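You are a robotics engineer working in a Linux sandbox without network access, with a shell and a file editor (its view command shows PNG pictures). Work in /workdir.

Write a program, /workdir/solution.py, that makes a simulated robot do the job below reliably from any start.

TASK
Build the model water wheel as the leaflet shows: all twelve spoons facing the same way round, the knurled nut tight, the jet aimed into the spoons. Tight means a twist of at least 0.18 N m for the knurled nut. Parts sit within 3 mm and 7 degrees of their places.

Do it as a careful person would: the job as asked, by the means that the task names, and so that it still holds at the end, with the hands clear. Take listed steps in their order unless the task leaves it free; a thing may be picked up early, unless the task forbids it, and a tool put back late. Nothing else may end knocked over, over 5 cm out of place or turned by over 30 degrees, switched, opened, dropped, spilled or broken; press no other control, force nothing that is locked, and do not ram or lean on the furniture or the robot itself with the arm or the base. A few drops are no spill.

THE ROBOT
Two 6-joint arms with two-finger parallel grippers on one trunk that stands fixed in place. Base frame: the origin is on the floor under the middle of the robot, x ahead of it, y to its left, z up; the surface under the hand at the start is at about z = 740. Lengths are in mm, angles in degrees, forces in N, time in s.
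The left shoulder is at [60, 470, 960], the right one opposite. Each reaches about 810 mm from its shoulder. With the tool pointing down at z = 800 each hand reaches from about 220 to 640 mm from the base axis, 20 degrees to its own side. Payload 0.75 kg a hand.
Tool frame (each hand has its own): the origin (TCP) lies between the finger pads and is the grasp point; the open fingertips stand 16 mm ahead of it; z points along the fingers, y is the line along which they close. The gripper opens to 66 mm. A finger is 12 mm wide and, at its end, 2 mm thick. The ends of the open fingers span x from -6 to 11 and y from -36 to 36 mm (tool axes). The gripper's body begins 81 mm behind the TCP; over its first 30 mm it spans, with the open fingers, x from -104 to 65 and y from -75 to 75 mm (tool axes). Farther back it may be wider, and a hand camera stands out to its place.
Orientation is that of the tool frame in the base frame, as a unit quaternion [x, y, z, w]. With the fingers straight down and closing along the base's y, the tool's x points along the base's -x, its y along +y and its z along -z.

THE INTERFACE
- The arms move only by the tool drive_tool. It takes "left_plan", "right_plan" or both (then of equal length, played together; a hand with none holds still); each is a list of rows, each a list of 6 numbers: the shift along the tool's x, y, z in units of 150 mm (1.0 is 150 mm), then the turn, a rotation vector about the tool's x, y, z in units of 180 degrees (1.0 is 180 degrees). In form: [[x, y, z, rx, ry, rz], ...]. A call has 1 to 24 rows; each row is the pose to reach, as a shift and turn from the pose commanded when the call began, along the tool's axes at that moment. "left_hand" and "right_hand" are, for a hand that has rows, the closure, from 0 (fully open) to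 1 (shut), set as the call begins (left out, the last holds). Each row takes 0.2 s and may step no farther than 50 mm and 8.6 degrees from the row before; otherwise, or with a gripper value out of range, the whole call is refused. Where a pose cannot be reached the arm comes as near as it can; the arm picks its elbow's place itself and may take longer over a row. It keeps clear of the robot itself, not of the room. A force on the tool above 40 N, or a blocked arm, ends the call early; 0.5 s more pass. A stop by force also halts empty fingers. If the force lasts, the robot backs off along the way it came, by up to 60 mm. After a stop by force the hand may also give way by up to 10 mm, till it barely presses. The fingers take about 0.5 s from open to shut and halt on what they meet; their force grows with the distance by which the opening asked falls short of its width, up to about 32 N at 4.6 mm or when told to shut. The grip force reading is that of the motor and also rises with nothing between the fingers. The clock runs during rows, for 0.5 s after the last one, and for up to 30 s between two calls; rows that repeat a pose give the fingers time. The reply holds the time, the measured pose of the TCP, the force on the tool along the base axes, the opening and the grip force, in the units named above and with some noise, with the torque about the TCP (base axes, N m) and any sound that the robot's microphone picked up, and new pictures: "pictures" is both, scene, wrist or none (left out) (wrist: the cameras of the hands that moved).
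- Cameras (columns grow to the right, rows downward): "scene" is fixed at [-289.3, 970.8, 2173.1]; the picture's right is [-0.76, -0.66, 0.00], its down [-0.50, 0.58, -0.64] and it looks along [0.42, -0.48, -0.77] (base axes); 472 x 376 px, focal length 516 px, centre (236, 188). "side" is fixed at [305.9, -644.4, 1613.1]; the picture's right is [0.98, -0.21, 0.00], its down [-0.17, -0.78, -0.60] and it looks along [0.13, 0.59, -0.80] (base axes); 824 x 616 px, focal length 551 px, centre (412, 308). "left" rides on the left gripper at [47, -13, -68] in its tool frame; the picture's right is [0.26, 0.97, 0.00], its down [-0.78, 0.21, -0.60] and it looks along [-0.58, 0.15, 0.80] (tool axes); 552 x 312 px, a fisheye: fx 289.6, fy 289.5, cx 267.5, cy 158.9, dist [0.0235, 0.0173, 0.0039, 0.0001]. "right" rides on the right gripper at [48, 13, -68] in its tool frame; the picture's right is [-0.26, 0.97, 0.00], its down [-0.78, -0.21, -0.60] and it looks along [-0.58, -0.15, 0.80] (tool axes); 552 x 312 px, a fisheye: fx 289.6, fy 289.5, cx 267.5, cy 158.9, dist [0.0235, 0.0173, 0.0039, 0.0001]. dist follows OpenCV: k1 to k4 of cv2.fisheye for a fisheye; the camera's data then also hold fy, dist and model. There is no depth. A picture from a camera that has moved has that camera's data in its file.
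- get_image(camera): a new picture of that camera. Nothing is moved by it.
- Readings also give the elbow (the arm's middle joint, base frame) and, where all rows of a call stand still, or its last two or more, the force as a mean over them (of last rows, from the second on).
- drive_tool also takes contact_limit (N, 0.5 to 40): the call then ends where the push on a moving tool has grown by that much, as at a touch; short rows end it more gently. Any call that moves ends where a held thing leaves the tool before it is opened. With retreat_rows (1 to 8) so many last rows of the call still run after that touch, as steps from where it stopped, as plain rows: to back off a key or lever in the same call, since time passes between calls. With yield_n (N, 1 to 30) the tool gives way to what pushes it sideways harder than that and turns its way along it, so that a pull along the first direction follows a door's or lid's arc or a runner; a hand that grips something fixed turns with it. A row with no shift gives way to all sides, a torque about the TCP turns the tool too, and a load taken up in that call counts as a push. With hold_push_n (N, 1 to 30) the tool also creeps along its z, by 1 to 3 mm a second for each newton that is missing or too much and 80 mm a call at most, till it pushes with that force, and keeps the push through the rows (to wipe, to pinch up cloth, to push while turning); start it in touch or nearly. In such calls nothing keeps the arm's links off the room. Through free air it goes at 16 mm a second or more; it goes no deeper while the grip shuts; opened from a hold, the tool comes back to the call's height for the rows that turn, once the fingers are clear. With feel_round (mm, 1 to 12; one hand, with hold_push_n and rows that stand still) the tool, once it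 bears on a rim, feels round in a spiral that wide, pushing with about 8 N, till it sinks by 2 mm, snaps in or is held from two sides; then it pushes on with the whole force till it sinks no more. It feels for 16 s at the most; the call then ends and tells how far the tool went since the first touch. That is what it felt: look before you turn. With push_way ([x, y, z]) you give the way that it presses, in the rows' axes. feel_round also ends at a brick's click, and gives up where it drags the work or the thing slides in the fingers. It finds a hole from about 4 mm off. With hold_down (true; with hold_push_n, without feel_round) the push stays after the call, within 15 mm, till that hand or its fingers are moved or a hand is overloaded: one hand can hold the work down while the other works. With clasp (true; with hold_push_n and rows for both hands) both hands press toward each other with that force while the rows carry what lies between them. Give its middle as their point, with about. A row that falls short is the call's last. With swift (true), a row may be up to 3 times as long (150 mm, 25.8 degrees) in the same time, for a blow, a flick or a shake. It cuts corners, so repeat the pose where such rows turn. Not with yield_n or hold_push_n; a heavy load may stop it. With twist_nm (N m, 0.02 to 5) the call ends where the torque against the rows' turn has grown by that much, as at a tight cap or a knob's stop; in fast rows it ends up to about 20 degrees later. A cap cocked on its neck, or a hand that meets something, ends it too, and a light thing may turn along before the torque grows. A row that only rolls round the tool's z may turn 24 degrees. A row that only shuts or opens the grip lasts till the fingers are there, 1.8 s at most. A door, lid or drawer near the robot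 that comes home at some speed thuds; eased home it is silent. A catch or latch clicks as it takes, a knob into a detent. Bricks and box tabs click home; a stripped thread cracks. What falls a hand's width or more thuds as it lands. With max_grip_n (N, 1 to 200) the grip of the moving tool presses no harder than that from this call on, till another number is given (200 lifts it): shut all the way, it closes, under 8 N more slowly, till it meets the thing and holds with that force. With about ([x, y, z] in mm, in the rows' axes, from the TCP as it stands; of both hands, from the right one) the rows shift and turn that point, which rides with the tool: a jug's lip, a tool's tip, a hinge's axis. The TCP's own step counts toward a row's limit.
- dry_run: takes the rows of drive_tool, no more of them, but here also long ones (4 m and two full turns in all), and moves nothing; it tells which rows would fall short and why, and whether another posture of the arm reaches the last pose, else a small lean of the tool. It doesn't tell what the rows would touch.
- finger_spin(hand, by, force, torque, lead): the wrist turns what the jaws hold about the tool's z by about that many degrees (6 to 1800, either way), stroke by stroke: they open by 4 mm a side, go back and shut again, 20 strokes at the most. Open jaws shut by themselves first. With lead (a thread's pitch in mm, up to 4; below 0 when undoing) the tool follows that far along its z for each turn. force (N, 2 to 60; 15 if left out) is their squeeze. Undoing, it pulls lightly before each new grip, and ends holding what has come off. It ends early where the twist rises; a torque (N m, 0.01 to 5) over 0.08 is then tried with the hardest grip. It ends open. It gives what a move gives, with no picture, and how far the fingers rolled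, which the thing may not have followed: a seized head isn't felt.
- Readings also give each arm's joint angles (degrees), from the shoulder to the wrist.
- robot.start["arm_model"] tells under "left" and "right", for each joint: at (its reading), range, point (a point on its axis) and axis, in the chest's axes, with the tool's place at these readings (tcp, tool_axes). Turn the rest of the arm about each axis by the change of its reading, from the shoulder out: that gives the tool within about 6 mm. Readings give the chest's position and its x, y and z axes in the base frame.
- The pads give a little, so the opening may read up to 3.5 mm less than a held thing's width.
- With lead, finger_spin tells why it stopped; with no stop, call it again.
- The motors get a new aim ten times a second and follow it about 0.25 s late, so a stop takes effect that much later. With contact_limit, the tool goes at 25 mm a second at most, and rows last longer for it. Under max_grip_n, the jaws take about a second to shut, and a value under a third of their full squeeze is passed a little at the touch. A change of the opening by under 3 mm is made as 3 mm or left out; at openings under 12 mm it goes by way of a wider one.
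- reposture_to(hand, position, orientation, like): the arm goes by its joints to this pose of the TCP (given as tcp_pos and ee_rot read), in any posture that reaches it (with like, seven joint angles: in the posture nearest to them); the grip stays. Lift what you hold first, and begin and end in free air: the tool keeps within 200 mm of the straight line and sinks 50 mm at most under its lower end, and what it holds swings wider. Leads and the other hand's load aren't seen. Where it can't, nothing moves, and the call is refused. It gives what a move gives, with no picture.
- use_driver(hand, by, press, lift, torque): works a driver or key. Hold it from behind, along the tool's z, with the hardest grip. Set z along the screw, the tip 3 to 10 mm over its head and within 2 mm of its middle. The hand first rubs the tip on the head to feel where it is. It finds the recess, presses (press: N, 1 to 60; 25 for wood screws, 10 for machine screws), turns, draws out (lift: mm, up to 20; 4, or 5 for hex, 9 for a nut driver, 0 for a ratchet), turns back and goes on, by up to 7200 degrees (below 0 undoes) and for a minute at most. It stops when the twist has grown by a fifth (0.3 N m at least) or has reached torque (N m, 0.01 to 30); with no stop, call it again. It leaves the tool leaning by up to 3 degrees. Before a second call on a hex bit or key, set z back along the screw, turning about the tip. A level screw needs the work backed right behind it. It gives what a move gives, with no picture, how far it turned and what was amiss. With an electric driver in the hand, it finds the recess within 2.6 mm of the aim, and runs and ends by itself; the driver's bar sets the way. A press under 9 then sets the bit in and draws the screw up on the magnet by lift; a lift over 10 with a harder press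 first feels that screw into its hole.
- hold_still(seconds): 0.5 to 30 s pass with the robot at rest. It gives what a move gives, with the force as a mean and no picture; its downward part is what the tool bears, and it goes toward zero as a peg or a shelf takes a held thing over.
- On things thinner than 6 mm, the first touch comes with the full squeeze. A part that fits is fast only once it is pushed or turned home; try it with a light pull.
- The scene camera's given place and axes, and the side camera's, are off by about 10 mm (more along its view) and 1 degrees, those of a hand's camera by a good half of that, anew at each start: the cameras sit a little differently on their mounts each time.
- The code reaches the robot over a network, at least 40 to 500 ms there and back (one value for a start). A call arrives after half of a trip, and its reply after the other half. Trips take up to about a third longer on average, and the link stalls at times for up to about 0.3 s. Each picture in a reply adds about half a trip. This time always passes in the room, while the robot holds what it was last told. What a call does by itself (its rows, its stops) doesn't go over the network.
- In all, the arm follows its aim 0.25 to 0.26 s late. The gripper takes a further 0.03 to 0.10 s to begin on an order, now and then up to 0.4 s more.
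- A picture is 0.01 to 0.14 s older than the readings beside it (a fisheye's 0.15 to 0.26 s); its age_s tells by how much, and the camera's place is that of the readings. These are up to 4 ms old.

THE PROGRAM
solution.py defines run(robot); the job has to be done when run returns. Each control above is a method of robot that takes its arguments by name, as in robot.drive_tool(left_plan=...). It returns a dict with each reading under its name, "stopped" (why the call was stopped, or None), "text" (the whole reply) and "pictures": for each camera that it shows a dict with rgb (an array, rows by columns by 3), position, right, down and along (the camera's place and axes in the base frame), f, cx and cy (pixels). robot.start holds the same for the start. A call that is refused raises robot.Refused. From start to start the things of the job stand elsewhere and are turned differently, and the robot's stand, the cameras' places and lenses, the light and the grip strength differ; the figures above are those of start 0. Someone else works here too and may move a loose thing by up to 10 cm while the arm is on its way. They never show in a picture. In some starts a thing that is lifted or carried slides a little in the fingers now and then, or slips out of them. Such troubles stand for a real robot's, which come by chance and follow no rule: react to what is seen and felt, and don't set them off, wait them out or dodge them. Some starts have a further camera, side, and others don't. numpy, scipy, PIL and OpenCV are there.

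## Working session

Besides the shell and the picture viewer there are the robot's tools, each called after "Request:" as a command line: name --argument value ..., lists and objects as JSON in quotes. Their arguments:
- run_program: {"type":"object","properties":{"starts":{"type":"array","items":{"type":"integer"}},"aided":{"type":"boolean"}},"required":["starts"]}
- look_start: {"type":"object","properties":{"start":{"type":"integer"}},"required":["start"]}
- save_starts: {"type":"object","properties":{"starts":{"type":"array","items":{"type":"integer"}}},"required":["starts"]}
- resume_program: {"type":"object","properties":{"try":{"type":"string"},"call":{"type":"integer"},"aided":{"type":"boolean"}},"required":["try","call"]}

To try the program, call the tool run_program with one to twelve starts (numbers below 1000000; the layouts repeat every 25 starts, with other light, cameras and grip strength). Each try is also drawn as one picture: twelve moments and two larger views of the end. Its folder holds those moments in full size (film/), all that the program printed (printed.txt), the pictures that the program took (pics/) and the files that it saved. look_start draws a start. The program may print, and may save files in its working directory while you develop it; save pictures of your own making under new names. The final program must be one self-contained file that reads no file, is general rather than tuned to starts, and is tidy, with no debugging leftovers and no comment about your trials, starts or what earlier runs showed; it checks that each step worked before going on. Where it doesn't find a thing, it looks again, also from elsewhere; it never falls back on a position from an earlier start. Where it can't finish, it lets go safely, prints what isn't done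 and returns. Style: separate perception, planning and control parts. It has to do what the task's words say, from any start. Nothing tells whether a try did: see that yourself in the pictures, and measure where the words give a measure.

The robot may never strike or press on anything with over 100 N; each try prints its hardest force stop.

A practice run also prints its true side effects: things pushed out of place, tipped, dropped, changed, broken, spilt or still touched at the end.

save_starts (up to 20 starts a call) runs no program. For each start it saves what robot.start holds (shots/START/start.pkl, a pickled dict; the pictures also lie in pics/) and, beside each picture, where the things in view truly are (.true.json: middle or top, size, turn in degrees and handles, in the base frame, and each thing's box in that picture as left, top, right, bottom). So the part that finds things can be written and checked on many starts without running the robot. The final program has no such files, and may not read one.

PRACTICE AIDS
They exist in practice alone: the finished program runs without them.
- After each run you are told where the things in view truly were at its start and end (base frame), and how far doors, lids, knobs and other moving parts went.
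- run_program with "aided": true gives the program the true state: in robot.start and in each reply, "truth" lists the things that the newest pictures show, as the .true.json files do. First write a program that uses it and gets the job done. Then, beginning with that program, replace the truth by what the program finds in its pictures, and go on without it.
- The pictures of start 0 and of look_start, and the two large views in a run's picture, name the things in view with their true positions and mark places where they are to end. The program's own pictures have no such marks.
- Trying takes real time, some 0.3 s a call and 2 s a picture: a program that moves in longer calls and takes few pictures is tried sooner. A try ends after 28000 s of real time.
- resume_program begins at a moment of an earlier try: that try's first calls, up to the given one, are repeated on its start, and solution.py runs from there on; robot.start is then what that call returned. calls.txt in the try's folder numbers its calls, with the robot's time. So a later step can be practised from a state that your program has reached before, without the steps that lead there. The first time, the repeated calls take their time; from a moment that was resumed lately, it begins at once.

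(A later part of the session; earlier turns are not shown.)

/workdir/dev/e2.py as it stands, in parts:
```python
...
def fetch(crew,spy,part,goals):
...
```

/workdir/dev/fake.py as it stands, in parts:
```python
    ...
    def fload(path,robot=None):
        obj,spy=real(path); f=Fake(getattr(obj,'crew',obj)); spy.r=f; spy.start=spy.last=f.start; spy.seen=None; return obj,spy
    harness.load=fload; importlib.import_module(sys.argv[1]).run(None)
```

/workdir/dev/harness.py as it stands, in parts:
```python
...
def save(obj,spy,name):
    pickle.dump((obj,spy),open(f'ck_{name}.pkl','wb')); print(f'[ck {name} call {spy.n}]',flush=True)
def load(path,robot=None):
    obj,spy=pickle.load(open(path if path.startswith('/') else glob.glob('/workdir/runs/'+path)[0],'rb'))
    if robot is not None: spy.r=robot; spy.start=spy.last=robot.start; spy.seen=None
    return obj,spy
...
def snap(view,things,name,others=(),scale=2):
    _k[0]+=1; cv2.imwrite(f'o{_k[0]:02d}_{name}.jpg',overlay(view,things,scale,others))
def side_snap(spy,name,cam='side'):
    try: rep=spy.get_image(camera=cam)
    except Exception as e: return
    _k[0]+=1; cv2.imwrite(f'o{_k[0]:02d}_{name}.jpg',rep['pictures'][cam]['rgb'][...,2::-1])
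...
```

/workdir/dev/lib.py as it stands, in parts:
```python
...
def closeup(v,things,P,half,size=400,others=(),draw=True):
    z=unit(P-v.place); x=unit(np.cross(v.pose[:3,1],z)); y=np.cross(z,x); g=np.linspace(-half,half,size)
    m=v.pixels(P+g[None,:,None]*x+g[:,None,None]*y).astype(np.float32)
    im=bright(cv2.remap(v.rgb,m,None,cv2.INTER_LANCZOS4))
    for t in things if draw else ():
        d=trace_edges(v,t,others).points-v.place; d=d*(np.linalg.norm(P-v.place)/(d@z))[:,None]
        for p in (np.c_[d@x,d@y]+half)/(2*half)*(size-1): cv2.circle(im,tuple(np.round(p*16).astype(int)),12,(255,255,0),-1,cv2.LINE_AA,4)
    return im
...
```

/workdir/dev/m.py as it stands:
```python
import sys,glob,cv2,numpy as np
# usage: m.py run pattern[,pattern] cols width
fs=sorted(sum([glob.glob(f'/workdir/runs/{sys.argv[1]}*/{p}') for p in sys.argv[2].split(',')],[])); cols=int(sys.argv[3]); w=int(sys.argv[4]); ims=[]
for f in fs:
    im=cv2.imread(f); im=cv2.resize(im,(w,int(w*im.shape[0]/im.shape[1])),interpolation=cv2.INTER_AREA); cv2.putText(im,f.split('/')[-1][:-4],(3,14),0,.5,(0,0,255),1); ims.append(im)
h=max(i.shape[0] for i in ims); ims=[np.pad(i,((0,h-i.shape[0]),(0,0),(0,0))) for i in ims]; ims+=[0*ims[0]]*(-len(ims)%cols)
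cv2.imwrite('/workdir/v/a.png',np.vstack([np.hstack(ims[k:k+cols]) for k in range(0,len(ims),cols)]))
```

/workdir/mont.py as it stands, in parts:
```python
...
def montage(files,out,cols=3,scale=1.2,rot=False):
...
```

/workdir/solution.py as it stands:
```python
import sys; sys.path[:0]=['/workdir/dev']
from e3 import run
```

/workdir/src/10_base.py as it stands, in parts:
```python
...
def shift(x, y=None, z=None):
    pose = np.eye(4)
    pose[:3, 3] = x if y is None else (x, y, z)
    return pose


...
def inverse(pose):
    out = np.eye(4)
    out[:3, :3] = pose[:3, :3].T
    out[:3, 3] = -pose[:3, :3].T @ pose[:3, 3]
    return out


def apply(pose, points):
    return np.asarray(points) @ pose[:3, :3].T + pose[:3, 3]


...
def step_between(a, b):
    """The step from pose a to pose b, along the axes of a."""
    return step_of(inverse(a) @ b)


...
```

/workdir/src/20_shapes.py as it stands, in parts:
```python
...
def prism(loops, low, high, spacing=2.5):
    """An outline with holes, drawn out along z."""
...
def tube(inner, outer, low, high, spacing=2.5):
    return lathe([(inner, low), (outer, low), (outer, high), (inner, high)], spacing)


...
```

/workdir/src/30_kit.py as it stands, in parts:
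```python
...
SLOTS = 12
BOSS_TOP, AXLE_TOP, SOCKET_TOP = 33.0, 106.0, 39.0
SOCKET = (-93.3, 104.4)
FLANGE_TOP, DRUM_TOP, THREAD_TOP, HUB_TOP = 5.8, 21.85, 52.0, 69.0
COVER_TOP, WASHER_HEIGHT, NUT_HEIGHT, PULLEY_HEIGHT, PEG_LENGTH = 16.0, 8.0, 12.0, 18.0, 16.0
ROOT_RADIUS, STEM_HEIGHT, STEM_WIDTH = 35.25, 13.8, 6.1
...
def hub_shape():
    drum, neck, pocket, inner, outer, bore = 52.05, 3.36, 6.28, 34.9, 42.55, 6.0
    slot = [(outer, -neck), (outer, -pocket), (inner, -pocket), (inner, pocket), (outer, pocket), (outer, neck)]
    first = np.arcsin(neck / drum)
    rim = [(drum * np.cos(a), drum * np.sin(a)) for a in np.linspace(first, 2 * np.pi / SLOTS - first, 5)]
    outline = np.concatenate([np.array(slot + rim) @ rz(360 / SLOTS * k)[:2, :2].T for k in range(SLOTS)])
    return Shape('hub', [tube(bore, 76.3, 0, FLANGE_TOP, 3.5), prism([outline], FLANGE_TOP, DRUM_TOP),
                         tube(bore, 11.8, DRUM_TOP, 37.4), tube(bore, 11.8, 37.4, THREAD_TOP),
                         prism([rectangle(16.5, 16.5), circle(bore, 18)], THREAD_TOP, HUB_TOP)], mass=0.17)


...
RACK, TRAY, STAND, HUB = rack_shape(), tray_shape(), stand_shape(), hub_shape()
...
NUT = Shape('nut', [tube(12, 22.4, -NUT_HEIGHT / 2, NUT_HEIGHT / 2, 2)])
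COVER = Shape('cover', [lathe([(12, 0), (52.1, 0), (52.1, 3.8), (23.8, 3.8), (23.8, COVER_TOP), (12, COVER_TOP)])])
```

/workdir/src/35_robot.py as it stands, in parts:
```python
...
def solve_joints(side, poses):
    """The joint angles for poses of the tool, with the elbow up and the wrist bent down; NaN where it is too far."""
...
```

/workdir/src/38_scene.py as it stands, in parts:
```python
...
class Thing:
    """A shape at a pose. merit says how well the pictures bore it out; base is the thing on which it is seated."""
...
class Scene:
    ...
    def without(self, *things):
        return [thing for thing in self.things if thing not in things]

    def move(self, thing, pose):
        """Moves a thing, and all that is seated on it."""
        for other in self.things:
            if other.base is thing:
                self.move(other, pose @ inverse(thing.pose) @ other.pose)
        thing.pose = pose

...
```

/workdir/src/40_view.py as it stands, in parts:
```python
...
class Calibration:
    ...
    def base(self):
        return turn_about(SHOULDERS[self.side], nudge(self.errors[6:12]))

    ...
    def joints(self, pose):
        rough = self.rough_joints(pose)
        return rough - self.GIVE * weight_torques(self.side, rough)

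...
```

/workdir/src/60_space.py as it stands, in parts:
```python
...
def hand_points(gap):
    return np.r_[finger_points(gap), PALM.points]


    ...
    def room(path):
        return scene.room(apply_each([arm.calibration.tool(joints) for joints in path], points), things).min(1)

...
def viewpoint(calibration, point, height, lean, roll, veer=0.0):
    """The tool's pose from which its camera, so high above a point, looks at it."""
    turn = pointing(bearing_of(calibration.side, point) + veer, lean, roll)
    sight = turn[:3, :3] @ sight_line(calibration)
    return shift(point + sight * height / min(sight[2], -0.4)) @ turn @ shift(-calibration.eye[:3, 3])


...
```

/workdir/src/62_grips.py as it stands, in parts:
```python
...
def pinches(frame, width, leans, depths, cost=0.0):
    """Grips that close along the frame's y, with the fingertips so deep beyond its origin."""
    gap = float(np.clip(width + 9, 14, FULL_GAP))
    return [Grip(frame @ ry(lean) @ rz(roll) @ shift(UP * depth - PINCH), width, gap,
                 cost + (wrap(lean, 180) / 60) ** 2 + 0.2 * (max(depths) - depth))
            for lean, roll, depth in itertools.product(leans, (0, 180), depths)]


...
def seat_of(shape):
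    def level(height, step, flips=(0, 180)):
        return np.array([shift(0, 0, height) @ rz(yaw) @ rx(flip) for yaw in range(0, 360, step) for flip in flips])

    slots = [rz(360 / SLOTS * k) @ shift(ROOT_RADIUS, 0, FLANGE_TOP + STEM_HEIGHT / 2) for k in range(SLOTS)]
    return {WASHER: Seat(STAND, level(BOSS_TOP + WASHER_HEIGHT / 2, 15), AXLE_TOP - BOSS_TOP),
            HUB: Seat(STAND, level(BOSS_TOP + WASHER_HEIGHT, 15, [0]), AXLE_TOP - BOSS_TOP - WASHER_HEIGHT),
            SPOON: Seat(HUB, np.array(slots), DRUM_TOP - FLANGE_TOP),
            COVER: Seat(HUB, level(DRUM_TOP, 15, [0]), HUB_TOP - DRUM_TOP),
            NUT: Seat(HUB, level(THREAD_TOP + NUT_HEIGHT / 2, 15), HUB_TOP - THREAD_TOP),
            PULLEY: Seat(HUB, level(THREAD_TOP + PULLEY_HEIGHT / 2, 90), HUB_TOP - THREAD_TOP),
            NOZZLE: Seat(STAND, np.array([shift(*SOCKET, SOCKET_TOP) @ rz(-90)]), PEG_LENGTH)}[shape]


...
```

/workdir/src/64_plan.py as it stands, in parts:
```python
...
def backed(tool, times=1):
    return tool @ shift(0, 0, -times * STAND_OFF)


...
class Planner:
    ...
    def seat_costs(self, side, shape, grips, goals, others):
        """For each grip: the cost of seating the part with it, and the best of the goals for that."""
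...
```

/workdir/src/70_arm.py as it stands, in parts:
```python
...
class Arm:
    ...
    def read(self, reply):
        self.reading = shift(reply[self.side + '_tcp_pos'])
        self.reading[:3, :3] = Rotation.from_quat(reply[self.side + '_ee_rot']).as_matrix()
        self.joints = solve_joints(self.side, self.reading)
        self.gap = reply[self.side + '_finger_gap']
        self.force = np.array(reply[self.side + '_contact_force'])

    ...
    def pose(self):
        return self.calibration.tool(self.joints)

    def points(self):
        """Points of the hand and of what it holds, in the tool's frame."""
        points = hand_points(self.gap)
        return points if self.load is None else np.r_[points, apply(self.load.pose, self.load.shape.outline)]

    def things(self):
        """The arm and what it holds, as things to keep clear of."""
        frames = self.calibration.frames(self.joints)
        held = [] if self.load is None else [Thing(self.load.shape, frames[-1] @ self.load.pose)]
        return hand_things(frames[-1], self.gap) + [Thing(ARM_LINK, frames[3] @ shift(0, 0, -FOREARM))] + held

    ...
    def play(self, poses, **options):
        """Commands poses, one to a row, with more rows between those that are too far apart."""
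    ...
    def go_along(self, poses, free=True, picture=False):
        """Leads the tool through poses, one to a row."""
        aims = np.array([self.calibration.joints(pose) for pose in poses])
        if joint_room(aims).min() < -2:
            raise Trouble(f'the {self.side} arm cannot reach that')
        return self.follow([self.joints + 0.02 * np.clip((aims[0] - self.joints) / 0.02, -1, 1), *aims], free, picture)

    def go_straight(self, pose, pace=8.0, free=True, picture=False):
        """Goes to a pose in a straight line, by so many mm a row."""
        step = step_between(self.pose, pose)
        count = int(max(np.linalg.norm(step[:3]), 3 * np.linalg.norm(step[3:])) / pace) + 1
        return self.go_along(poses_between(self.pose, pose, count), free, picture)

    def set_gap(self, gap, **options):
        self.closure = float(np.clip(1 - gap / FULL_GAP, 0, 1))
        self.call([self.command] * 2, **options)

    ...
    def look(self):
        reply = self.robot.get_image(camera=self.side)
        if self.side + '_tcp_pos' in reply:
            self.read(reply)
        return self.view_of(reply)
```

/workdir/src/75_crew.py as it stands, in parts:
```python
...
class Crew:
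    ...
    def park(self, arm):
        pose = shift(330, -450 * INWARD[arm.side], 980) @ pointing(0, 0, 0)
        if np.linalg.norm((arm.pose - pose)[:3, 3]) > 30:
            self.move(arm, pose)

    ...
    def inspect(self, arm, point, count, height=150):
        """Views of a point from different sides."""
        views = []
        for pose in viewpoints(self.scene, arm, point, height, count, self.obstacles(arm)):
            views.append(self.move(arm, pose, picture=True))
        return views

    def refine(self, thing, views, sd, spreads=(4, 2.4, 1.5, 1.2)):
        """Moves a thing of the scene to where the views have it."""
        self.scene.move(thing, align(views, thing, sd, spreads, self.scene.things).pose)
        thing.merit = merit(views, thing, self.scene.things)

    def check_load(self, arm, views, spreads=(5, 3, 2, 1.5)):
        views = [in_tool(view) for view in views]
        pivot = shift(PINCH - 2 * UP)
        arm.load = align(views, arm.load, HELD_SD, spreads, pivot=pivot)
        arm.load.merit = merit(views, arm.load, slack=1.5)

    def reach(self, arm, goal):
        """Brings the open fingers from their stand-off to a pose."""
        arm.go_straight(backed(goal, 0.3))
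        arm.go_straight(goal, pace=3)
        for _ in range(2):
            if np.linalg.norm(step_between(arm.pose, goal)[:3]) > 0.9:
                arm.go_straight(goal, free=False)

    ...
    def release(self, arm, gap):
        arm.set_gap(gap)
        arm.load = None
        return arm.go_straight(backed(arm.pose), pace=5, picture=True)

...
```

View /workdir/v/a.png

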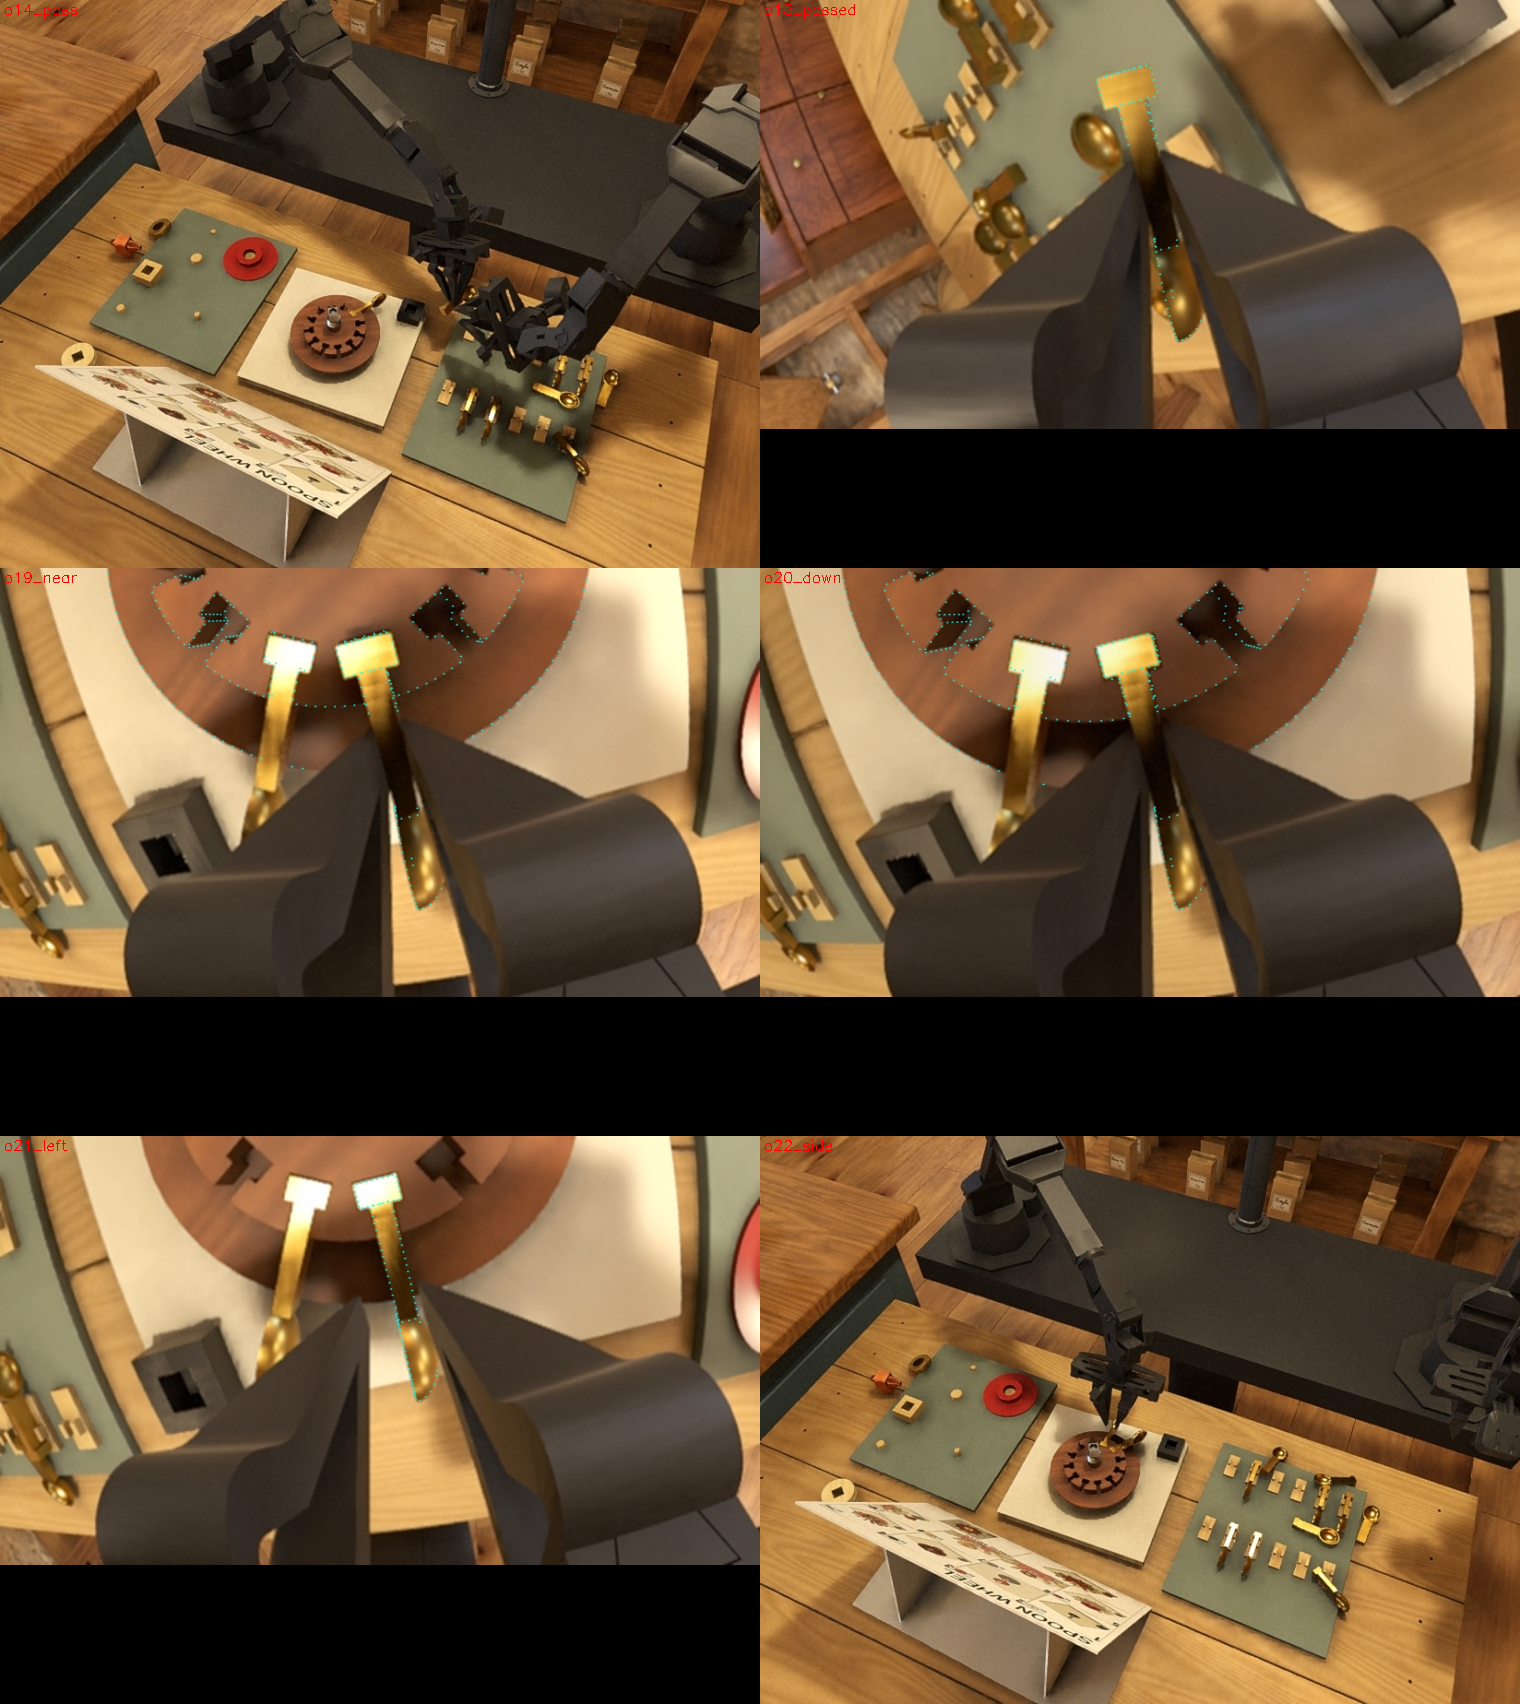

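```bash
cd /workdir; cat > dev/e4.py <<'EOF'
from e3 import *
def run(robot):
    crew,spy=load('013_start7/ck_two.pkl',robot); sc=crew.scene; hub=sc.all(HUB)[0]; sp=[t for t in sc.all(SPOON) if t.base is hub]
    P=apply(sp[1].pose,[25,0,0]); V=[]
    for side,opts in ((RIGHT,[(70,30,0,10),(60,35,0,25),(110,10,0,-20),(100,0,80,0),(90,20,165,0)]),(LEFT,[(70,30,0,-10),(65,35,0,-30)])):
        arm=crew.arms[side]; arm.set_gap(66)
        for h,lean,roll,veer in opts:
            p=viewpoint(arm.calibration,P,h,lean,roll,veer)
            while sc.room(apply(p,arm.points()),sc.things).min()<8: p=shift(0,0,4)@p
            try: V.append(crew.move(arm,p,True))
            except Trouble as e: print(e)
        crew.park(arm)
    save((crew,V),spy,'views')
EOF
export OMP_NUM_THREADS=1 OPENBLAS_NUM_THREADS=1; sed -i 's/from e3/from e4/' solution.py; cd dev; python3 fake.py e4 | tail -3
```

```text
[ck views call 179]
```

Request:
resume_program --try "013_start7" --call 164

```text
start 7: the program ran to its end; ended at 482 s after 15 calls; force stops 0; side effects: none; picture: runs/014_start7/film.png
truly, at the start (base frame, mm): wheel stand middle [467.0, -48.0, 793.0], turned -87.0 degrees; brass spoon middle [371.0, 361.0, 764.0], turned 2.0 degrees; brass spoon middle [372.0, 320.0, 764.0], turned 0.0 degrees; brass spoon middle [417.0, 325.0, 756.0], turned 87.0 degrees; brass spoon middle [415.0, 260.0, 756.0], turned -34.0 degrees; brass spoon middle [372.0, 200.0, 764.0], turned 0.0 degrees; brass spoon middle [372.0, 160.0, 764.0], turned 0.0 degrees; brass spoon middle [506.0, 372.0, 764.0], turned 57.0 degrees; brass spoon middle [364.0, 402.0, 746.0], turned 173.0 degrees; brass spoon middle [309.0, 331.0, 754.0], turned -61.0 degrees; brass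 spoon middle [502.0, 240.0, 764.0], turned 0.0 degrees; brass spoon middle [502.0, 200.0, 764.0], turned 0.0 degrees; brass spoon middle [311.0, 225.0, 754.0], turned 165.0 degrees; thrust washer middle [303.0, -376.0, 753.0], turned -153.0 degrees; wooden hub middle [520.0, -295.0, 784.0], turned -90.0 degrees; cover plate middle [367.0, -278.0, 758.0], turned -90.0 degrees
truly, at the end (base frame, mm): wheel stand middle [467.0, -48.0, 793.0], turned -87.0 degrees; brass spoon middle [371.0, 360.0, 764.0], turned 2.0 degrees; brass spoon middle [372.0, 320.0, 764.0], turned 0.0 degrees; brass spoon middle [417.0, 325.0, 756.0], turned 87.0 degrees; brass spoon middle [395.0, -52.0, 795.0], turned -177.0 degrees; brass spoon middle [372.0, 200.0, 764.0], turned 0.0 degrees; brass spoon middle [402.0, -15.0, 795.0], turned 152.0 degrees; brass spoon middle [506.0, 372.0, 764.0], turned 57.0 degrees; brass spoon middle [364.0, 402.0, 746.0], turned 173.0 degrees; brass spoon middle [309.0, 331.0, 754.0], turned -61.0 degrees; brass spoon middle [502.0, 240.0, 764.0], turned 0.0 degrees; brass spoon middle [502.0, 200.0, 764.0], turned 0.0 degrees; brass spoon middle [311.0, 225.0, 754.0], turned 166.0 degrees; wooden hub middle [467.0, -48.0, 817.0], turned -57.0 degrees; cover plate middle [367.0, -278.0, 758.0], turned -90.0 degrees; belt pulley middle [670.0, -436.0, 749.0], turned 54.0 degrees
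[ck views call 179]
```

```bash
cd /workdir/dev; cat > t10.py <<'EOF'
from harness import *
(crew,V),spy=load('014_start7/ck_views.pkl'); sc=crew.scene; hub=sc.all(HUB)[0]; sp=[t for t in sc.all(SPOON) if t.base is hub]
for t in sp: t.base=None
for it in range(2):
    crew.refine(hub,V,SEATED_SD)
    for t in sp: crew.refine(t,V,LOOSE_SD)
print(hub.place,hub.merit)
for t in sp:
    print(min((step_between(hub.pose@p,t.pose) for p in seat_of(SPOON).poses),key=lambda s:np.linalg.norm(s)),t.merit)
P=apply(sp[1].pose,[30,-8,0])
montage([closeup(v,[hub]+sp,P,50,520,sc.things,d) for v in (V[0],V[1],V[-1]) for d in (0,1)],'/workdir/v/a.png',2,1)
EOF
python3 t10.py
```

```text
[472.72 -58.02 781.73] 0.9152239497272127
[-0.11  0.47  4.23  0.18  3.75  0.1 ] 0.8400764418247284
[-0.07 -0.4   3.57  0.36  3.44  0.47] 0.8647514455642257
```

View /workdir/v/a.png

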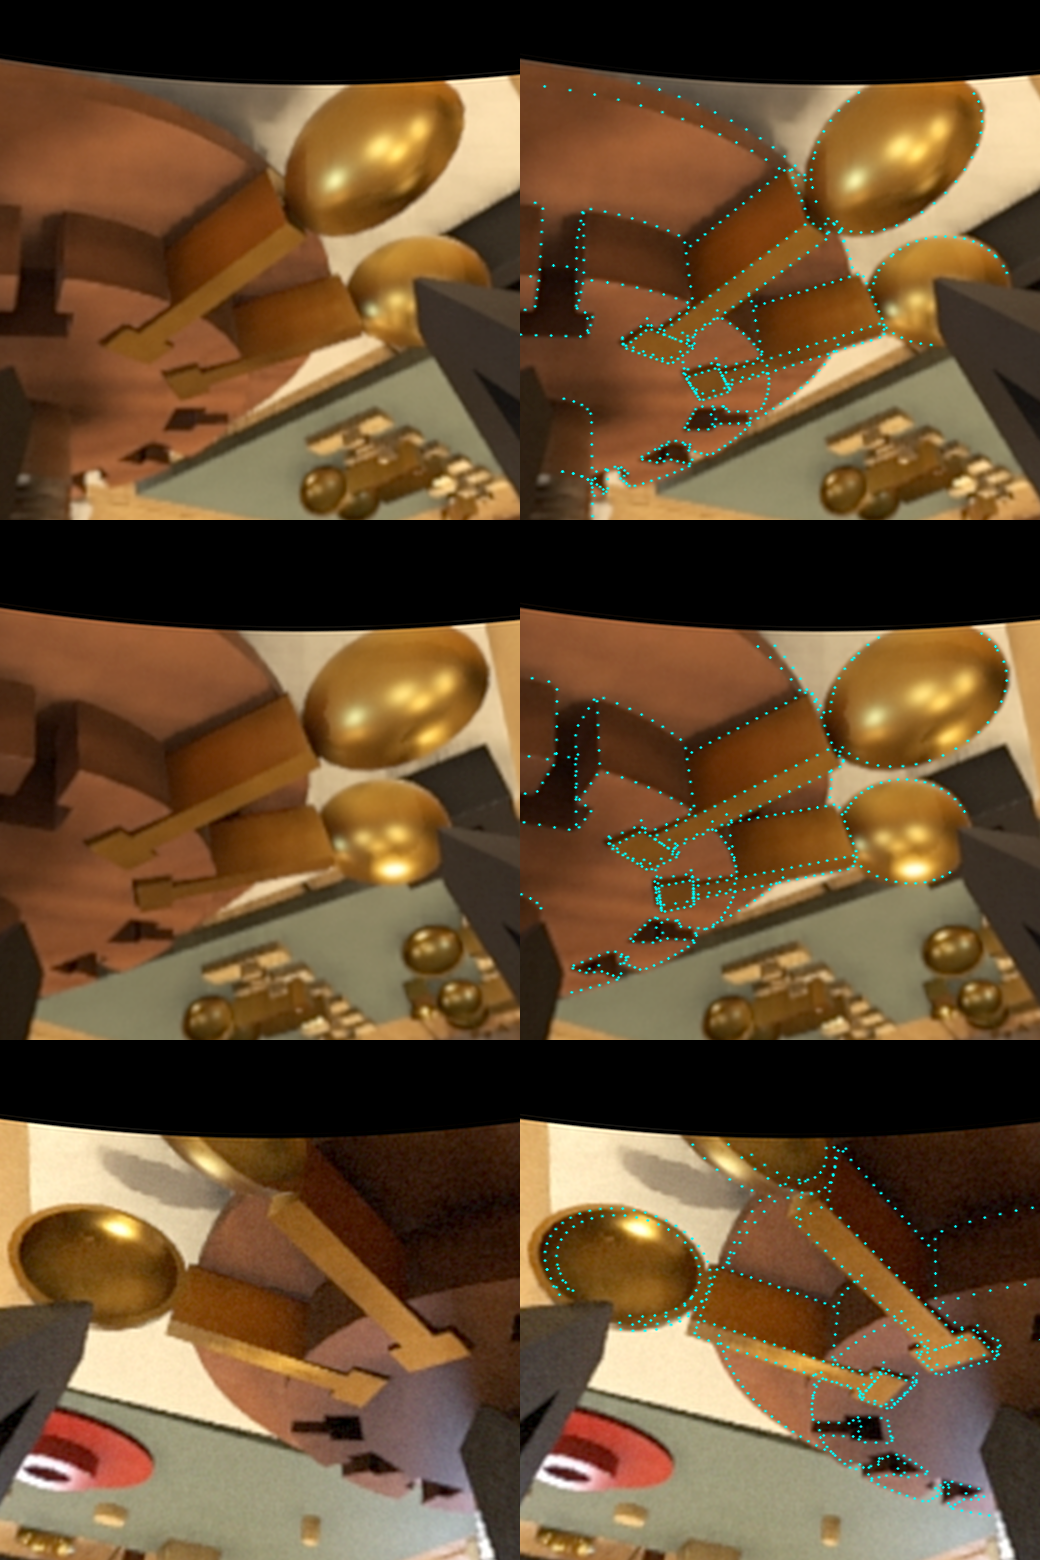

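```bash
cd /workdir
python3 - <<'EOF'
s=open('/workdir/src/30_kit.py').read()
s=s.replace("BOSS_TOP, AXLE_TOP, SOCKET_TOP = 33.0,","BOSS_TOP, AXLE_TOP, SOCKET_TOP = 33.6,")
s=s.replace("FLANGE_TOP, DRUM_TOP, THREAD_TOP, HUB_TOP = 5.8, 21.85, 52.0, 69.0","FLANGE_TOP, SLOT_FLOOR, DRUM_TOP, THREAD_TOP, HUB_TOP = 5.8, 8.3, 21.85, 52.0, 69.0")
s=s.replace("prism([outline], FLANGE_TOP, DRUM_TOP),","tube(bore, drum, FLANGE_TOP, SLOT_FLOOR, 3.5),\n                         prism([outline], SLOT_FLOOR, DRUM_TOP),")
open('/workdir/src/30_kit.py','w').write(s)
s=open('/workdir/src/62_grips.py').read()
s=s.replace("shift(ROOT_RADIUS, 0, FLANGE_TOP + STEM_HEIGHT / 2)","shift(ROOT_RADIUS, 0, SLOT_FLOOR + STEM_HEIGHT / 2)").replace("DRUM_TOP - FLANGE_TOP","DRUM_TOP - SLOT_FLOOR")
open('/workdir/src/62_grips.py','w').write(s)
EOF
cat > dev/e5.py <<'EOF'
from e3 import *
def seat2(crew,spy,arm,grip,base,locals_,off=(0,0),release=True):
    sc=crew.scene; shape=arm.load.shape; st=seat_of(shape)
    c,b=crew.planner.seat_costs(arm.side,shape,[grip],base.pose@locals_,sc.things); local=locals_[b[0]]; print('seat cost',c)
    goal=lambda h,x=0,y=0: shift(x,y,h)@base.pose@local
    tool=lambda *a: goal(*a)@inverse(arm.load.pose)
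    def at(): 
        p=arm.pose@arm.load.pose; return np.r_[p[:3,3]-goal(0)[:3,3],step_between(goal(0),p)[3:]]
    def observe(v,tag):
        l0=arm.load.pose.copy(); b0=base.pose.copy(); crew.check_load(arm,[v],(2.4,1.5,1.2))
        held=Thing(shape,arm.pose@arm.load.pose); sc.things.append(held); crew.refine(base,[v],SEATED_SD); snap(v,[held,base],tag,sc.things); sc.things.remove(held)
        print(tag,'load',step_between(l0,arm.load.pose),f'{arm.load.merit:.2f}','base',step_between(b0,base.pose),f'{base.merit:.2f}','at',at())
    observe(crew.move(arm,tool(st.entry+HOVER),True),'hover')
    observe(arm.go_straight(tool(st.entry+2.5),pace=3,picture=True),'near')
    arm.go_straight(tool(st.entry+2.5,*off),pace=3)
    arm.go_straight(tool(st.entry-3,*off),pace=1.5,free=False); print('  down',at(),arm.force)
    for r in (0.7,1.4,2.1,2.8):
        if at()[2]<st.entry-1.5: break
        arm.go_along([tool(st.entry-3,off[0]+r*np.cos(a),off[1]+r*np.sin(a)) for a in np.linspace(0,2*np.pi,17)]+[tool(st.entry-3,*off)],free=False); print('  circle',r,at(),arm.force)
    for h in list(np.arange(st.entry-8,0,-12))+[-2]:
        arm.go_straight(tool(h),pace=2,free=False); print('  h',round(h,1),'at',at(),'F',arm.force)
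        if at()[2]-h>6: print('STUCK'); break
    observe(arm.look(),'down')
    if not release: return
    part=Thing(shape,goal(0),base); v=crew.release(arm,grip.gap); sc.things.append(part); p0=part.pose.copy()
    crew.refine(part,[v],LOOSE_SD); snap(v,[part],'left',sc.things); print('after',step_between(p0,part.pose),f'{part.merit:.2f}')
def run(robot):
    crew,spy=load('013_start7/ck_two.pkl',robot); sc=crew.scene; hub=sc.all(HUB)[0]
    arm,grip,way=fetch(crew,spy,sc.all(COVER)[0],hub.pose@seat_of(COVER).poses)
    seat2(crew,spy,arm,grip,hub,seat_of(COVER).poses,(1.5,0)); save(crew,spy,'cover')
    arm,grip,way=fetch(crew,spy,sc.all(NUT)[0],hub.pose@seat_of(NUT).poses)
    seat2(crew,spy,arm,grip,hub,seat_of(NUT).poses,(0,1.5),False); save((crew,grip),spy,'nut')
EOF
export OMP_NUM_THREADS=1 OPENBLAS_NUM_THREADS=1; sed -i 's/from e4/from e5/' solution.py; cd dev; python3 fake.py e5 | tail -3
```

```text
  h -2 at [-0.06 -0.06 -2.    0.02 -0.01  0.  ] F [0 0 0]
down load [0. 0. 0. 0. 0. 0.] 0.00 base [0. 0. 0. 0. 0. 0.] 0.00 at [-0.06 -0.06 -2.    0.02 -0.01  0.  ]
[ck nut call 207]
```

Request:
resume_program --try "013_start7" --call 164

```text
start 7: the program ran to its end; ended at 544 s after 43 calls; force stops 0; side effects: sw nut is still touched; picture: runs/015_start7/film.png
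truly, at the start (base frame, mm): wheel stand middle [467.0, -48.0, 793.0], turned -87.0 degrees; brass spoon middle [371.0, 361.0, 764.0], turned 2.0 degrees; brass spoon middle [372.0, 320.0, 764.0], turned 0.0 degrees; brass spoon middle [417.0, 325.0, 756.0], turned 87.0 degrees; brass spoon middle [415.0, 260.0, 756.0], turned -34.0 degrees; brass spoon middle [372.0, 200.0, 764.0], turned 0.0 degrees; brass spoon middle [372.0, 160.0, 764.0], turned 0.0 degrees; brass spoon middle [506.0, 372.0, 764.0], turned 57.0 degrees; brass spoon middle [364.0, 402.0, 746.0], turned 173.0 degrees; brass spoon middle [309.0, 331.0, 754.0], turned -61.0 degrees; brass spoon middle [502.0, 240.0, 764.0], turned 0.0 degrees; brass spoon middle [502.0, 200.0, 764.0], turned 0.0 degrees; brass spoon middle [311.0, 225.0, 754.0], turned 165.0 degrees; thrust washer middle [303.0, -376.0, 753.0], turned -153.0 degrees; wooden hub middle [520.0, -295.0, 784.0], turned -90.0 degrees; cover plate middle [367.0, -278.0, 758.0], turned -90.0 degrees
truly, at the end (base frame, mm): wheel stand middle [467.0, -48.0, 793.0], turned -87.0 degrees; brass spoon middle [371.0, 360.0, 764.0], turned 2.0 degrees; brass spoon middle [372.0, 320.0, 764.0], turned 0.0 degrees; brass spoon middle [417.0, 325.0, 756.0], turned 87.0 degrees; brass spoon middle [395.0, -51.0, 796.0], turned -178.0 degrees; brass spoon middle [372.0, 200.0, 764.0], turned 0.0 degrees; brass spoon middle [403.0, -15.0, 796.0], turned 152.0 degrees; brass spoon middle [506.0, 372.0, 764.0], turned 57.0 degrees; brass spoon middle [364.0, 402.0, 746.0], turned 173.0 degrees; brass spoon middle [309.0, 331.0, 754.0], turned -61.0 degrees; brass spoon middle [502.0, 240.0, 764.0], turned 0.0 degrees; brass spoon middle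 [502.0, 200.0, 764.0], turned 0.0 degrees; brass spoon middle [311.0, 225.0, 754.0], turned 166.0 degrees; wooden hub middle [468.0, -48.0, 816.0], turned -58.0 degrees; cover plate middle [468.0, -48.0, 812.0], turned 31.0 degrees; belt pulley middle [670.0, -436.0, 749.0], turned 54.0 degrees
cover moved [-0.26 -0.47 -0.16 -0.48 -0.01 -0.03] merit 1.05
0.5 R:w48l15
gap 47.0 width 47.6 load err [-0.37  0.06  0.42 -0.13  0.38 -0.01] merit 1.16
seat cost [0.23]
hover load [-0.11  0.23 -0.55 -0.39 -0.48  0.1 ] 1.09 base [-0.96  1.07  0.02 -0.03 -0.06 -0.47] 0.62 at [ 1.67 -0.72 59.07 -0.17 -0.29  0.72]
near load [-0.09 -0.04  0.17 -0.17 -0.06  0.03] 1.07 base [ 0.98 -0.85  0.07 -0.02 -0.02  0.21] 0.58 at [-1.07 -1.37 48.76  0.    0.12 -0.06]
  down [ 0.17  0.34 40.98  0.38  0.12  0.17] [ 1.9  2.8 -1.3]
  h 39.2 at [ 0.04 -0.73 37.06  0.18  0.25 -0.24] F [ 3.2  3.5 -1.2]
  h 27.2 at [ 0.23  0.06 25.32  0.2   0.23 -0.04] F [ 3.2  2.8 -1.3]
  h 15.2 at [-0.64 -0.32 14.54  0.07 -0.18 -0.35] F [-2.4 -2.5 -2.1]
  h 3.1 at [-0.82 -0.73  1.86  0.22  0.16  0.04] F [-1.6 -2.9 -1.9]
  h -2 at [-0.11  0.25  0.55 -0.13 -0.11 -0.12] F [-3.9 -3.3  0.4]
down load [-0.04  0.04  0.25  0.46 -0.13  0.01] 0.96 base [-0.28 -0.04 -0.14 -0.11  0.66 -0.32] 0.73 at [-0.11  0.21  0.95 -0.33 -0.35  0.21]
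after [-0.02 -0.48  1.23 -0.31 -0.61  0.01] 1.10
[ck cover call 188]
nut moved [-0.13  0.34 -0.09 -0.93 -1.78 -0.  ] merit 1.08
0.6 R:w45l15
gap 46.4 width 44.8 load err [ 0.33  0.06 -1.73 -0.57  0.52  0.02] merit 1.07
seat cost [0.12]
hover load [ 0.69  0.56 -0.47  2.04 -0.03 -0.07] 0.95 base [ 0.41  0.01  0.23  0.23 -0.14  0.22] 0.82 at [-1.45 -0.62 29.22  2.42  0.18 -0.23]
near load [ 0.17  0.17  0.24  0.28 -0.35  0.05] 0.95 base [-0.23 -1.53 -0.    0.05  0.07 -0.14] 0.79 at [-1.47  0.79 14.    0.55 -0.42 -0.  ]
  down [-0.25  0.88 10.92  0.34 -0.16 -0.09] [ 1.4  2.  -1.8]
  h 9.0 at [-0.62  1.32  7.67  0.02 -0.11  0.12] F [ 1.1  2.3 -1.3]
  h -2 at [-0.31  0.87 -2.01  0.05  0.04  0.29] F [2.2 2.3 1.1]
down load [-0.12  0.27  0.04  0.08 -0.18  0.08] 0.88 base [-0.28  1.41 -0.09  0.26 -0.14  0.07] 0.73 at [ 0.69 -0.18 -1.87  0.41 -0.06  0.29]
[ck nut call 207]
```

```bash
cd /workdir; head -c 1500 runs/015_start7/printed.txt;  ls runs/015_start7 | tr '\n' ' '
```

```text
cover moved [-0.26 -0.47 -0.16 -0.48 -0.01 -0.03] merit 1.05
0.5 R:w48l15
gap 47.0 width 47.6 load err [-0.37  0.06  0.42 -0.13  0.38 -0.01] merit 1.16
seat cost [0.23]
hover load [-0.11  0.23 -0.55 -0.39 -0.48  0.1 ] 1.09 base [-0.96  1.07  0.02 -0.03 -0.06 -0.47] 0.62 at [ 1.67 -0.72 59.07 -0.17 -0.29  0.72]
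near load [-0.09 -0.04  0.17 -0.17 -0.06  0.03] 1.07 base [ 0.98 -0.85  0.07 -0.02 -0.02  0.21] 0.58 at [-1.07 -1.37 48.76  0.    0.12 -0.06]
  down [ 0.17  0.34 40.98  0.38  0.12  0.17] [ 1.9  2.8 -1.3]
  h 39.2 at [ 0.04 -0.73 37.06  0.18  0.25 -0.24] F [ 3.2  3.5 -1.2]
  h 27.2 at [ 0.23  0.06 25.32  0.2   0.23 -0.04] F [ 3.2  2.8 -1.3]
  h 15.2 at [-0.64 -0.32 14.54  0.07 -0.18 -0.35] F [-2.4 -2.5 -2.1]
  h 3.1 at [-0.82 -0.73  1.86  0.22  0.16  0.04] F [-1.6 -2.9 -1.9]
  h -2 at [-0.11  0.25  0.55 -0.13 -0.11 -0.12] F [-3.9 -3.3  0.4]
down load [-0.04  0.04  0.25  0.46 -0.13  0.01] 0.96 base [-0.28 -0.04 -0.14 -0.11  0.66 -0.32] 0.73 at [-0.11  0.21  0.95 -0.33 -0.35  0.21]
after [-0.02 -0.48  1.23 -0.31 -0.61  0.01] 1.10
[ck cover call 188]
nut moved [-0.13  0.34 -0.09 -0.93 -1.78 -0.  ] merit 1.08
0.6 R:w45l15
gap 46.4 width 44.8 load err [ 0.33  0.06 -1.73 -0.57  0.52  0.02] merit 1.07
seat cost [0.12]
hover load [ 0.69  0.56 -0.47  2.04 -0.03 -0.07] 0.95 base [ 0.41  0.01  0.23  0.23 -0.14  0.22] 0.82 at [-1.45 -0.62 29.22  2.42  0.18 -0.23]
near load [ 0.17  0.17  0.24  0.28 -0.35  0.05] 0.95 base [-0.23 -1.53 -0.    0.05  0.07 -0.14] 0.79 at [-1.47  0.79 14. calls.txt ck_cover.pkl ck_nut.pkl film film.png o01_insp.jpg o02_insp.jpg o03_held.jpg o04_hover.jpg o05_near.jpg o06_down.jpg o07_left.jpg o08_insp.jpg o09_insp.jpg o10_held.jpg o11_hover.jpg o12_near.jpg o13_down.jpg pics printed.txt solution.py 
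```

```bash
cd /workdir; python3 dev/m.py 015 'o04*,o08*,o11*,o13*' 2 760
```

```text
(no output)
```

View /workdir/v/a.png

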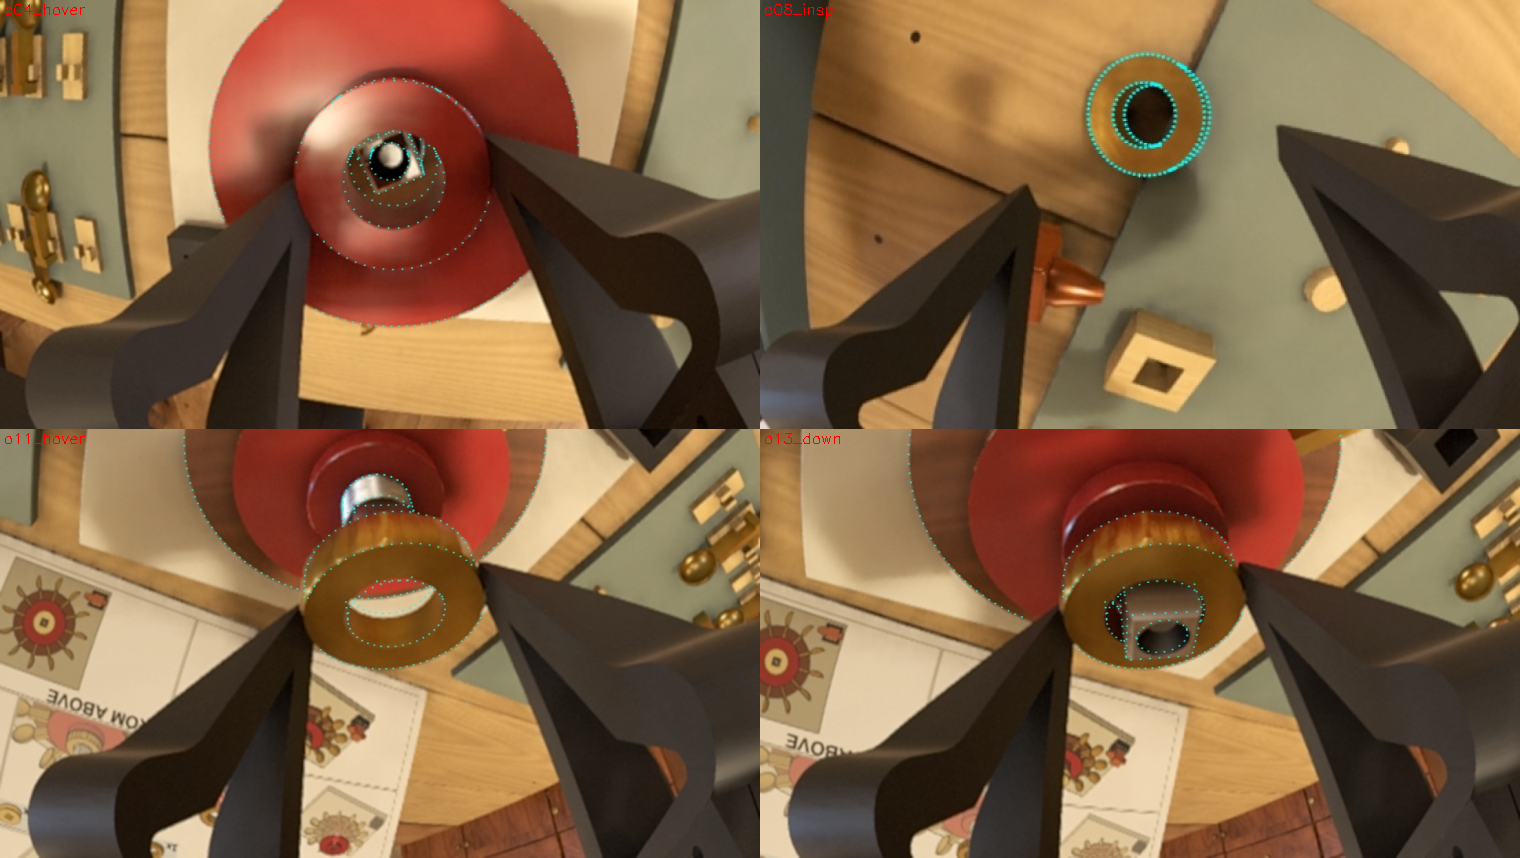

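```bash
cd /workdir; cat >> dev/harness.py <<'EOF'
_follow=Arm.follow
def _logged(s,aims,free=True,picture=False):
    q0=s.joints.copy(); tr=s.trims.copy(); cmds=[]; play=s.play
    def spyplay(poses,**k): cmds.extend(solve_joints(s.side,np.array(poses))); return play(poses,**k)
    s.play=spyplay
    try: out=_follow(s,aims,free,picture)
    finally: del s.play
    with open('follow.pkl','ab') as f: pickle.dump(dict(side=s.side,q0=q0,aims=np.array(aims),cmds=np.array(cmds),q1=s.joints.copy(),trims=tr,free=free,mass=0 if s.load is None else s.load.shape.mass),f)
    return out
Arm.follow=_logged
EOF
cat > dev/e6.py <<'EOF'
from e5 import *
def run(robot):
    (crew,grip),spy=load('015_start7/ck_nut.pkl',robot); sc=crew.scene; hub=sc.all(HUB)[0]; R=crew.arms[RIGHT]; L=crew.arms[LEFT]
    H=lambda: apply(inverse(hub.pose),(R.pose@R.load.pose)[:3,3])-[0,0,6]
    p0=R.pose
    for d in (2,4,6,8,10,12):
        R.go_straight(shift(0,0,-d)@p0,pace=1.5,free=False); print(d,H(),R.force,spy.last['text'][:0])
        if R.pose[2,3]-(p0[2,3]-d)>2.5: break
    nut=Thing(NUT,R.pose@R.load.pose,hub); nut.pose=hub.pose@shift(0,0,H()[2]+6)
    v=crew.release(R,grip.gap); sc.things.append(nut); crew.refine(nut,[v],LOOSE_SD); print('nut',apply(inverse(hub.pose),nut.place)-[0,0,6],nut.merit)
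    crew.park(R); L.set_gap(66)
    V=crew.inspect(L,apply(hub.pose,[0,0,40]),3,140); crew.refine(hub,V,SEATED_SD); crew.refine(nut,V,LOOSE_SD); print('nut',apply(inverse(hub.pose),nut.place)-[0,0,6],nut.merit)
    sp=min([t for t in sc.all(SPOON) if t.base is hub],key=lambda t:np.linalg.norm(t.centre-SHOULDERS[LEFT]))
    g=pinches(shift(32,0,0)@rx(180),6.1,[-45],[1.0]); g=[k for k in g if k.pose[0,0]<0][0]; print(g.pose[:3,2],sc.room(apply(sp.pose@g.pose,hand_points(14)),sc.without(sp)).min())
    L.set_gap(14); crew.move(L,backed(sp.pose@g.pose)); crew.reach(L,sp.pose@g.pose); L.set_gap(0); print('left gap',L.gap)
    save(crew,spy,'held')
    side_snap(spy,'side')
EOF
export OMP_NUM_THREADS=1 OPENBLAS_NUM_THREADS=1; sed -i 's/from e5/from e6/' solution.py; sed -i "s/f=Fake(getattr(obj,'crew',obj))/f=Fake(obj[0] if isinstance(obj,tuple) else getattr(obj,'crew',obj))/" dev/fake.py; cd dev; python3 fake.py e6 | tail -3
```

```text
[-0.71 -0.   -0.71] 4.034560203552246
left gap 0.0
[ck held call 229]
```

Request:
resume_program --try "015_start7" --call 207

```text
start 7: the program ran to its end; ended at 597 s after 19 calls; force stops 0; side effects: sw spoon5 is still touched; picture: runs/016_start7/film.png
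truly, at the start (base frame, mm): wheel stand middle [467.0, -48.0, 793.0], turned -87.0 degrees; brass spoon middle [371.0, 361.0, 764.0], turned 2.0 degrees; brass spoon middle [372.0, 320.0, 764.0], turned 0.0 degrees; brass spoon middle [417.0, 325.0, 756.0], turned 87.0 degrees; brass spoon middle [415.0, 260.0, 756.0], turned -34.0 degrees; brass spoon middle [372.0, 200.0, 764.0], turned 0.0 degrees; brass spoon middle [372.0, 160.0, 764.0], turned 0.0 degrees; brass spoon middle [506.0, 372.0, 764.0], turned 57.0 degrees; brass spoon middle [364.0, 402.0, 746.0], turned 173.0 degrees; brass spoon middle [309.0, 331.0, 754.0], turned -61.0 degrees; brass spoon middle [502.0, 240.0, 764.0], turned 0.0 degrees; brass spoon middle [502.0, 200.0, 764.0], turned 0.0 degrees; brass spoon middle [311.0, 225.0, 754.0], turned 165.0 degrees; thrust washer middle [303.0, -376.0, 753.0], turned -153.0 degrees; wooden hub middle [520.0, -295.0, 784.0], turned -90.0 degrees; cover plate middle [367.0, -278.0, 758.0], turned -90.0 degrees
truly, at the end (base frame, mm): wheel stand middle [467.0, -48.0, 793.0], turned -87.0 degrees; brass spoon middle [371.0, 360.0, 764.0], turned 2.0 degrees; brass spoon middle [372.0, 320.0, 764.0], turned 0.0 degrees; brass spoon middle [417.0, 325.0, 756.0], turned 87.0 degrees; brass spoon middle [394.0, -52.0, 796.0], turned -178.0 degrees; brass spoon middle [372.0, 200.0, 764.0], turned 0.0 degrees; brass spoon middle [402.0, -15.0, 795.0], turned 151.0 degrees; brass spoon middle [506.0, 372.0, 764.0], turned 57.0 degrees; brass spoon middle [364.0, 402.0, 746.0], turned 173.0 degrees; brass spoon middle [309.0, 331.0, 754.0], turned -61.0 degrees; brass spoon middle [502.0, 240.0, 764.0], turned 0.0 degrees; brass spoon middle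 [502.0, 200.0, 764.0], turned 0.0 degrees; brass spoon middle [311.0, 225.0, 754.0], turned 166.0 degrees; wooden hub middle [467.0, -48.0, 817.0], turned -56.0 degrees; cover plate middle [468.0, -48.0, 812.0], turned 33.0 degrees; belt pulley middle [670.0, -436.0, 749.0], turned 54.0 degrees
2 [ 2.61  0.58 59.29] [-3.2 -3.9 11.3] 
nut [-2.18 -0.48 59.07] 0.6096998179578911
nut [ 1.49 -0.48 59.54] 0.7622924425529635
[-0.71 -0.   -0.71] 4.034560203552246
left gap 6.1
[ck held call 225]
```

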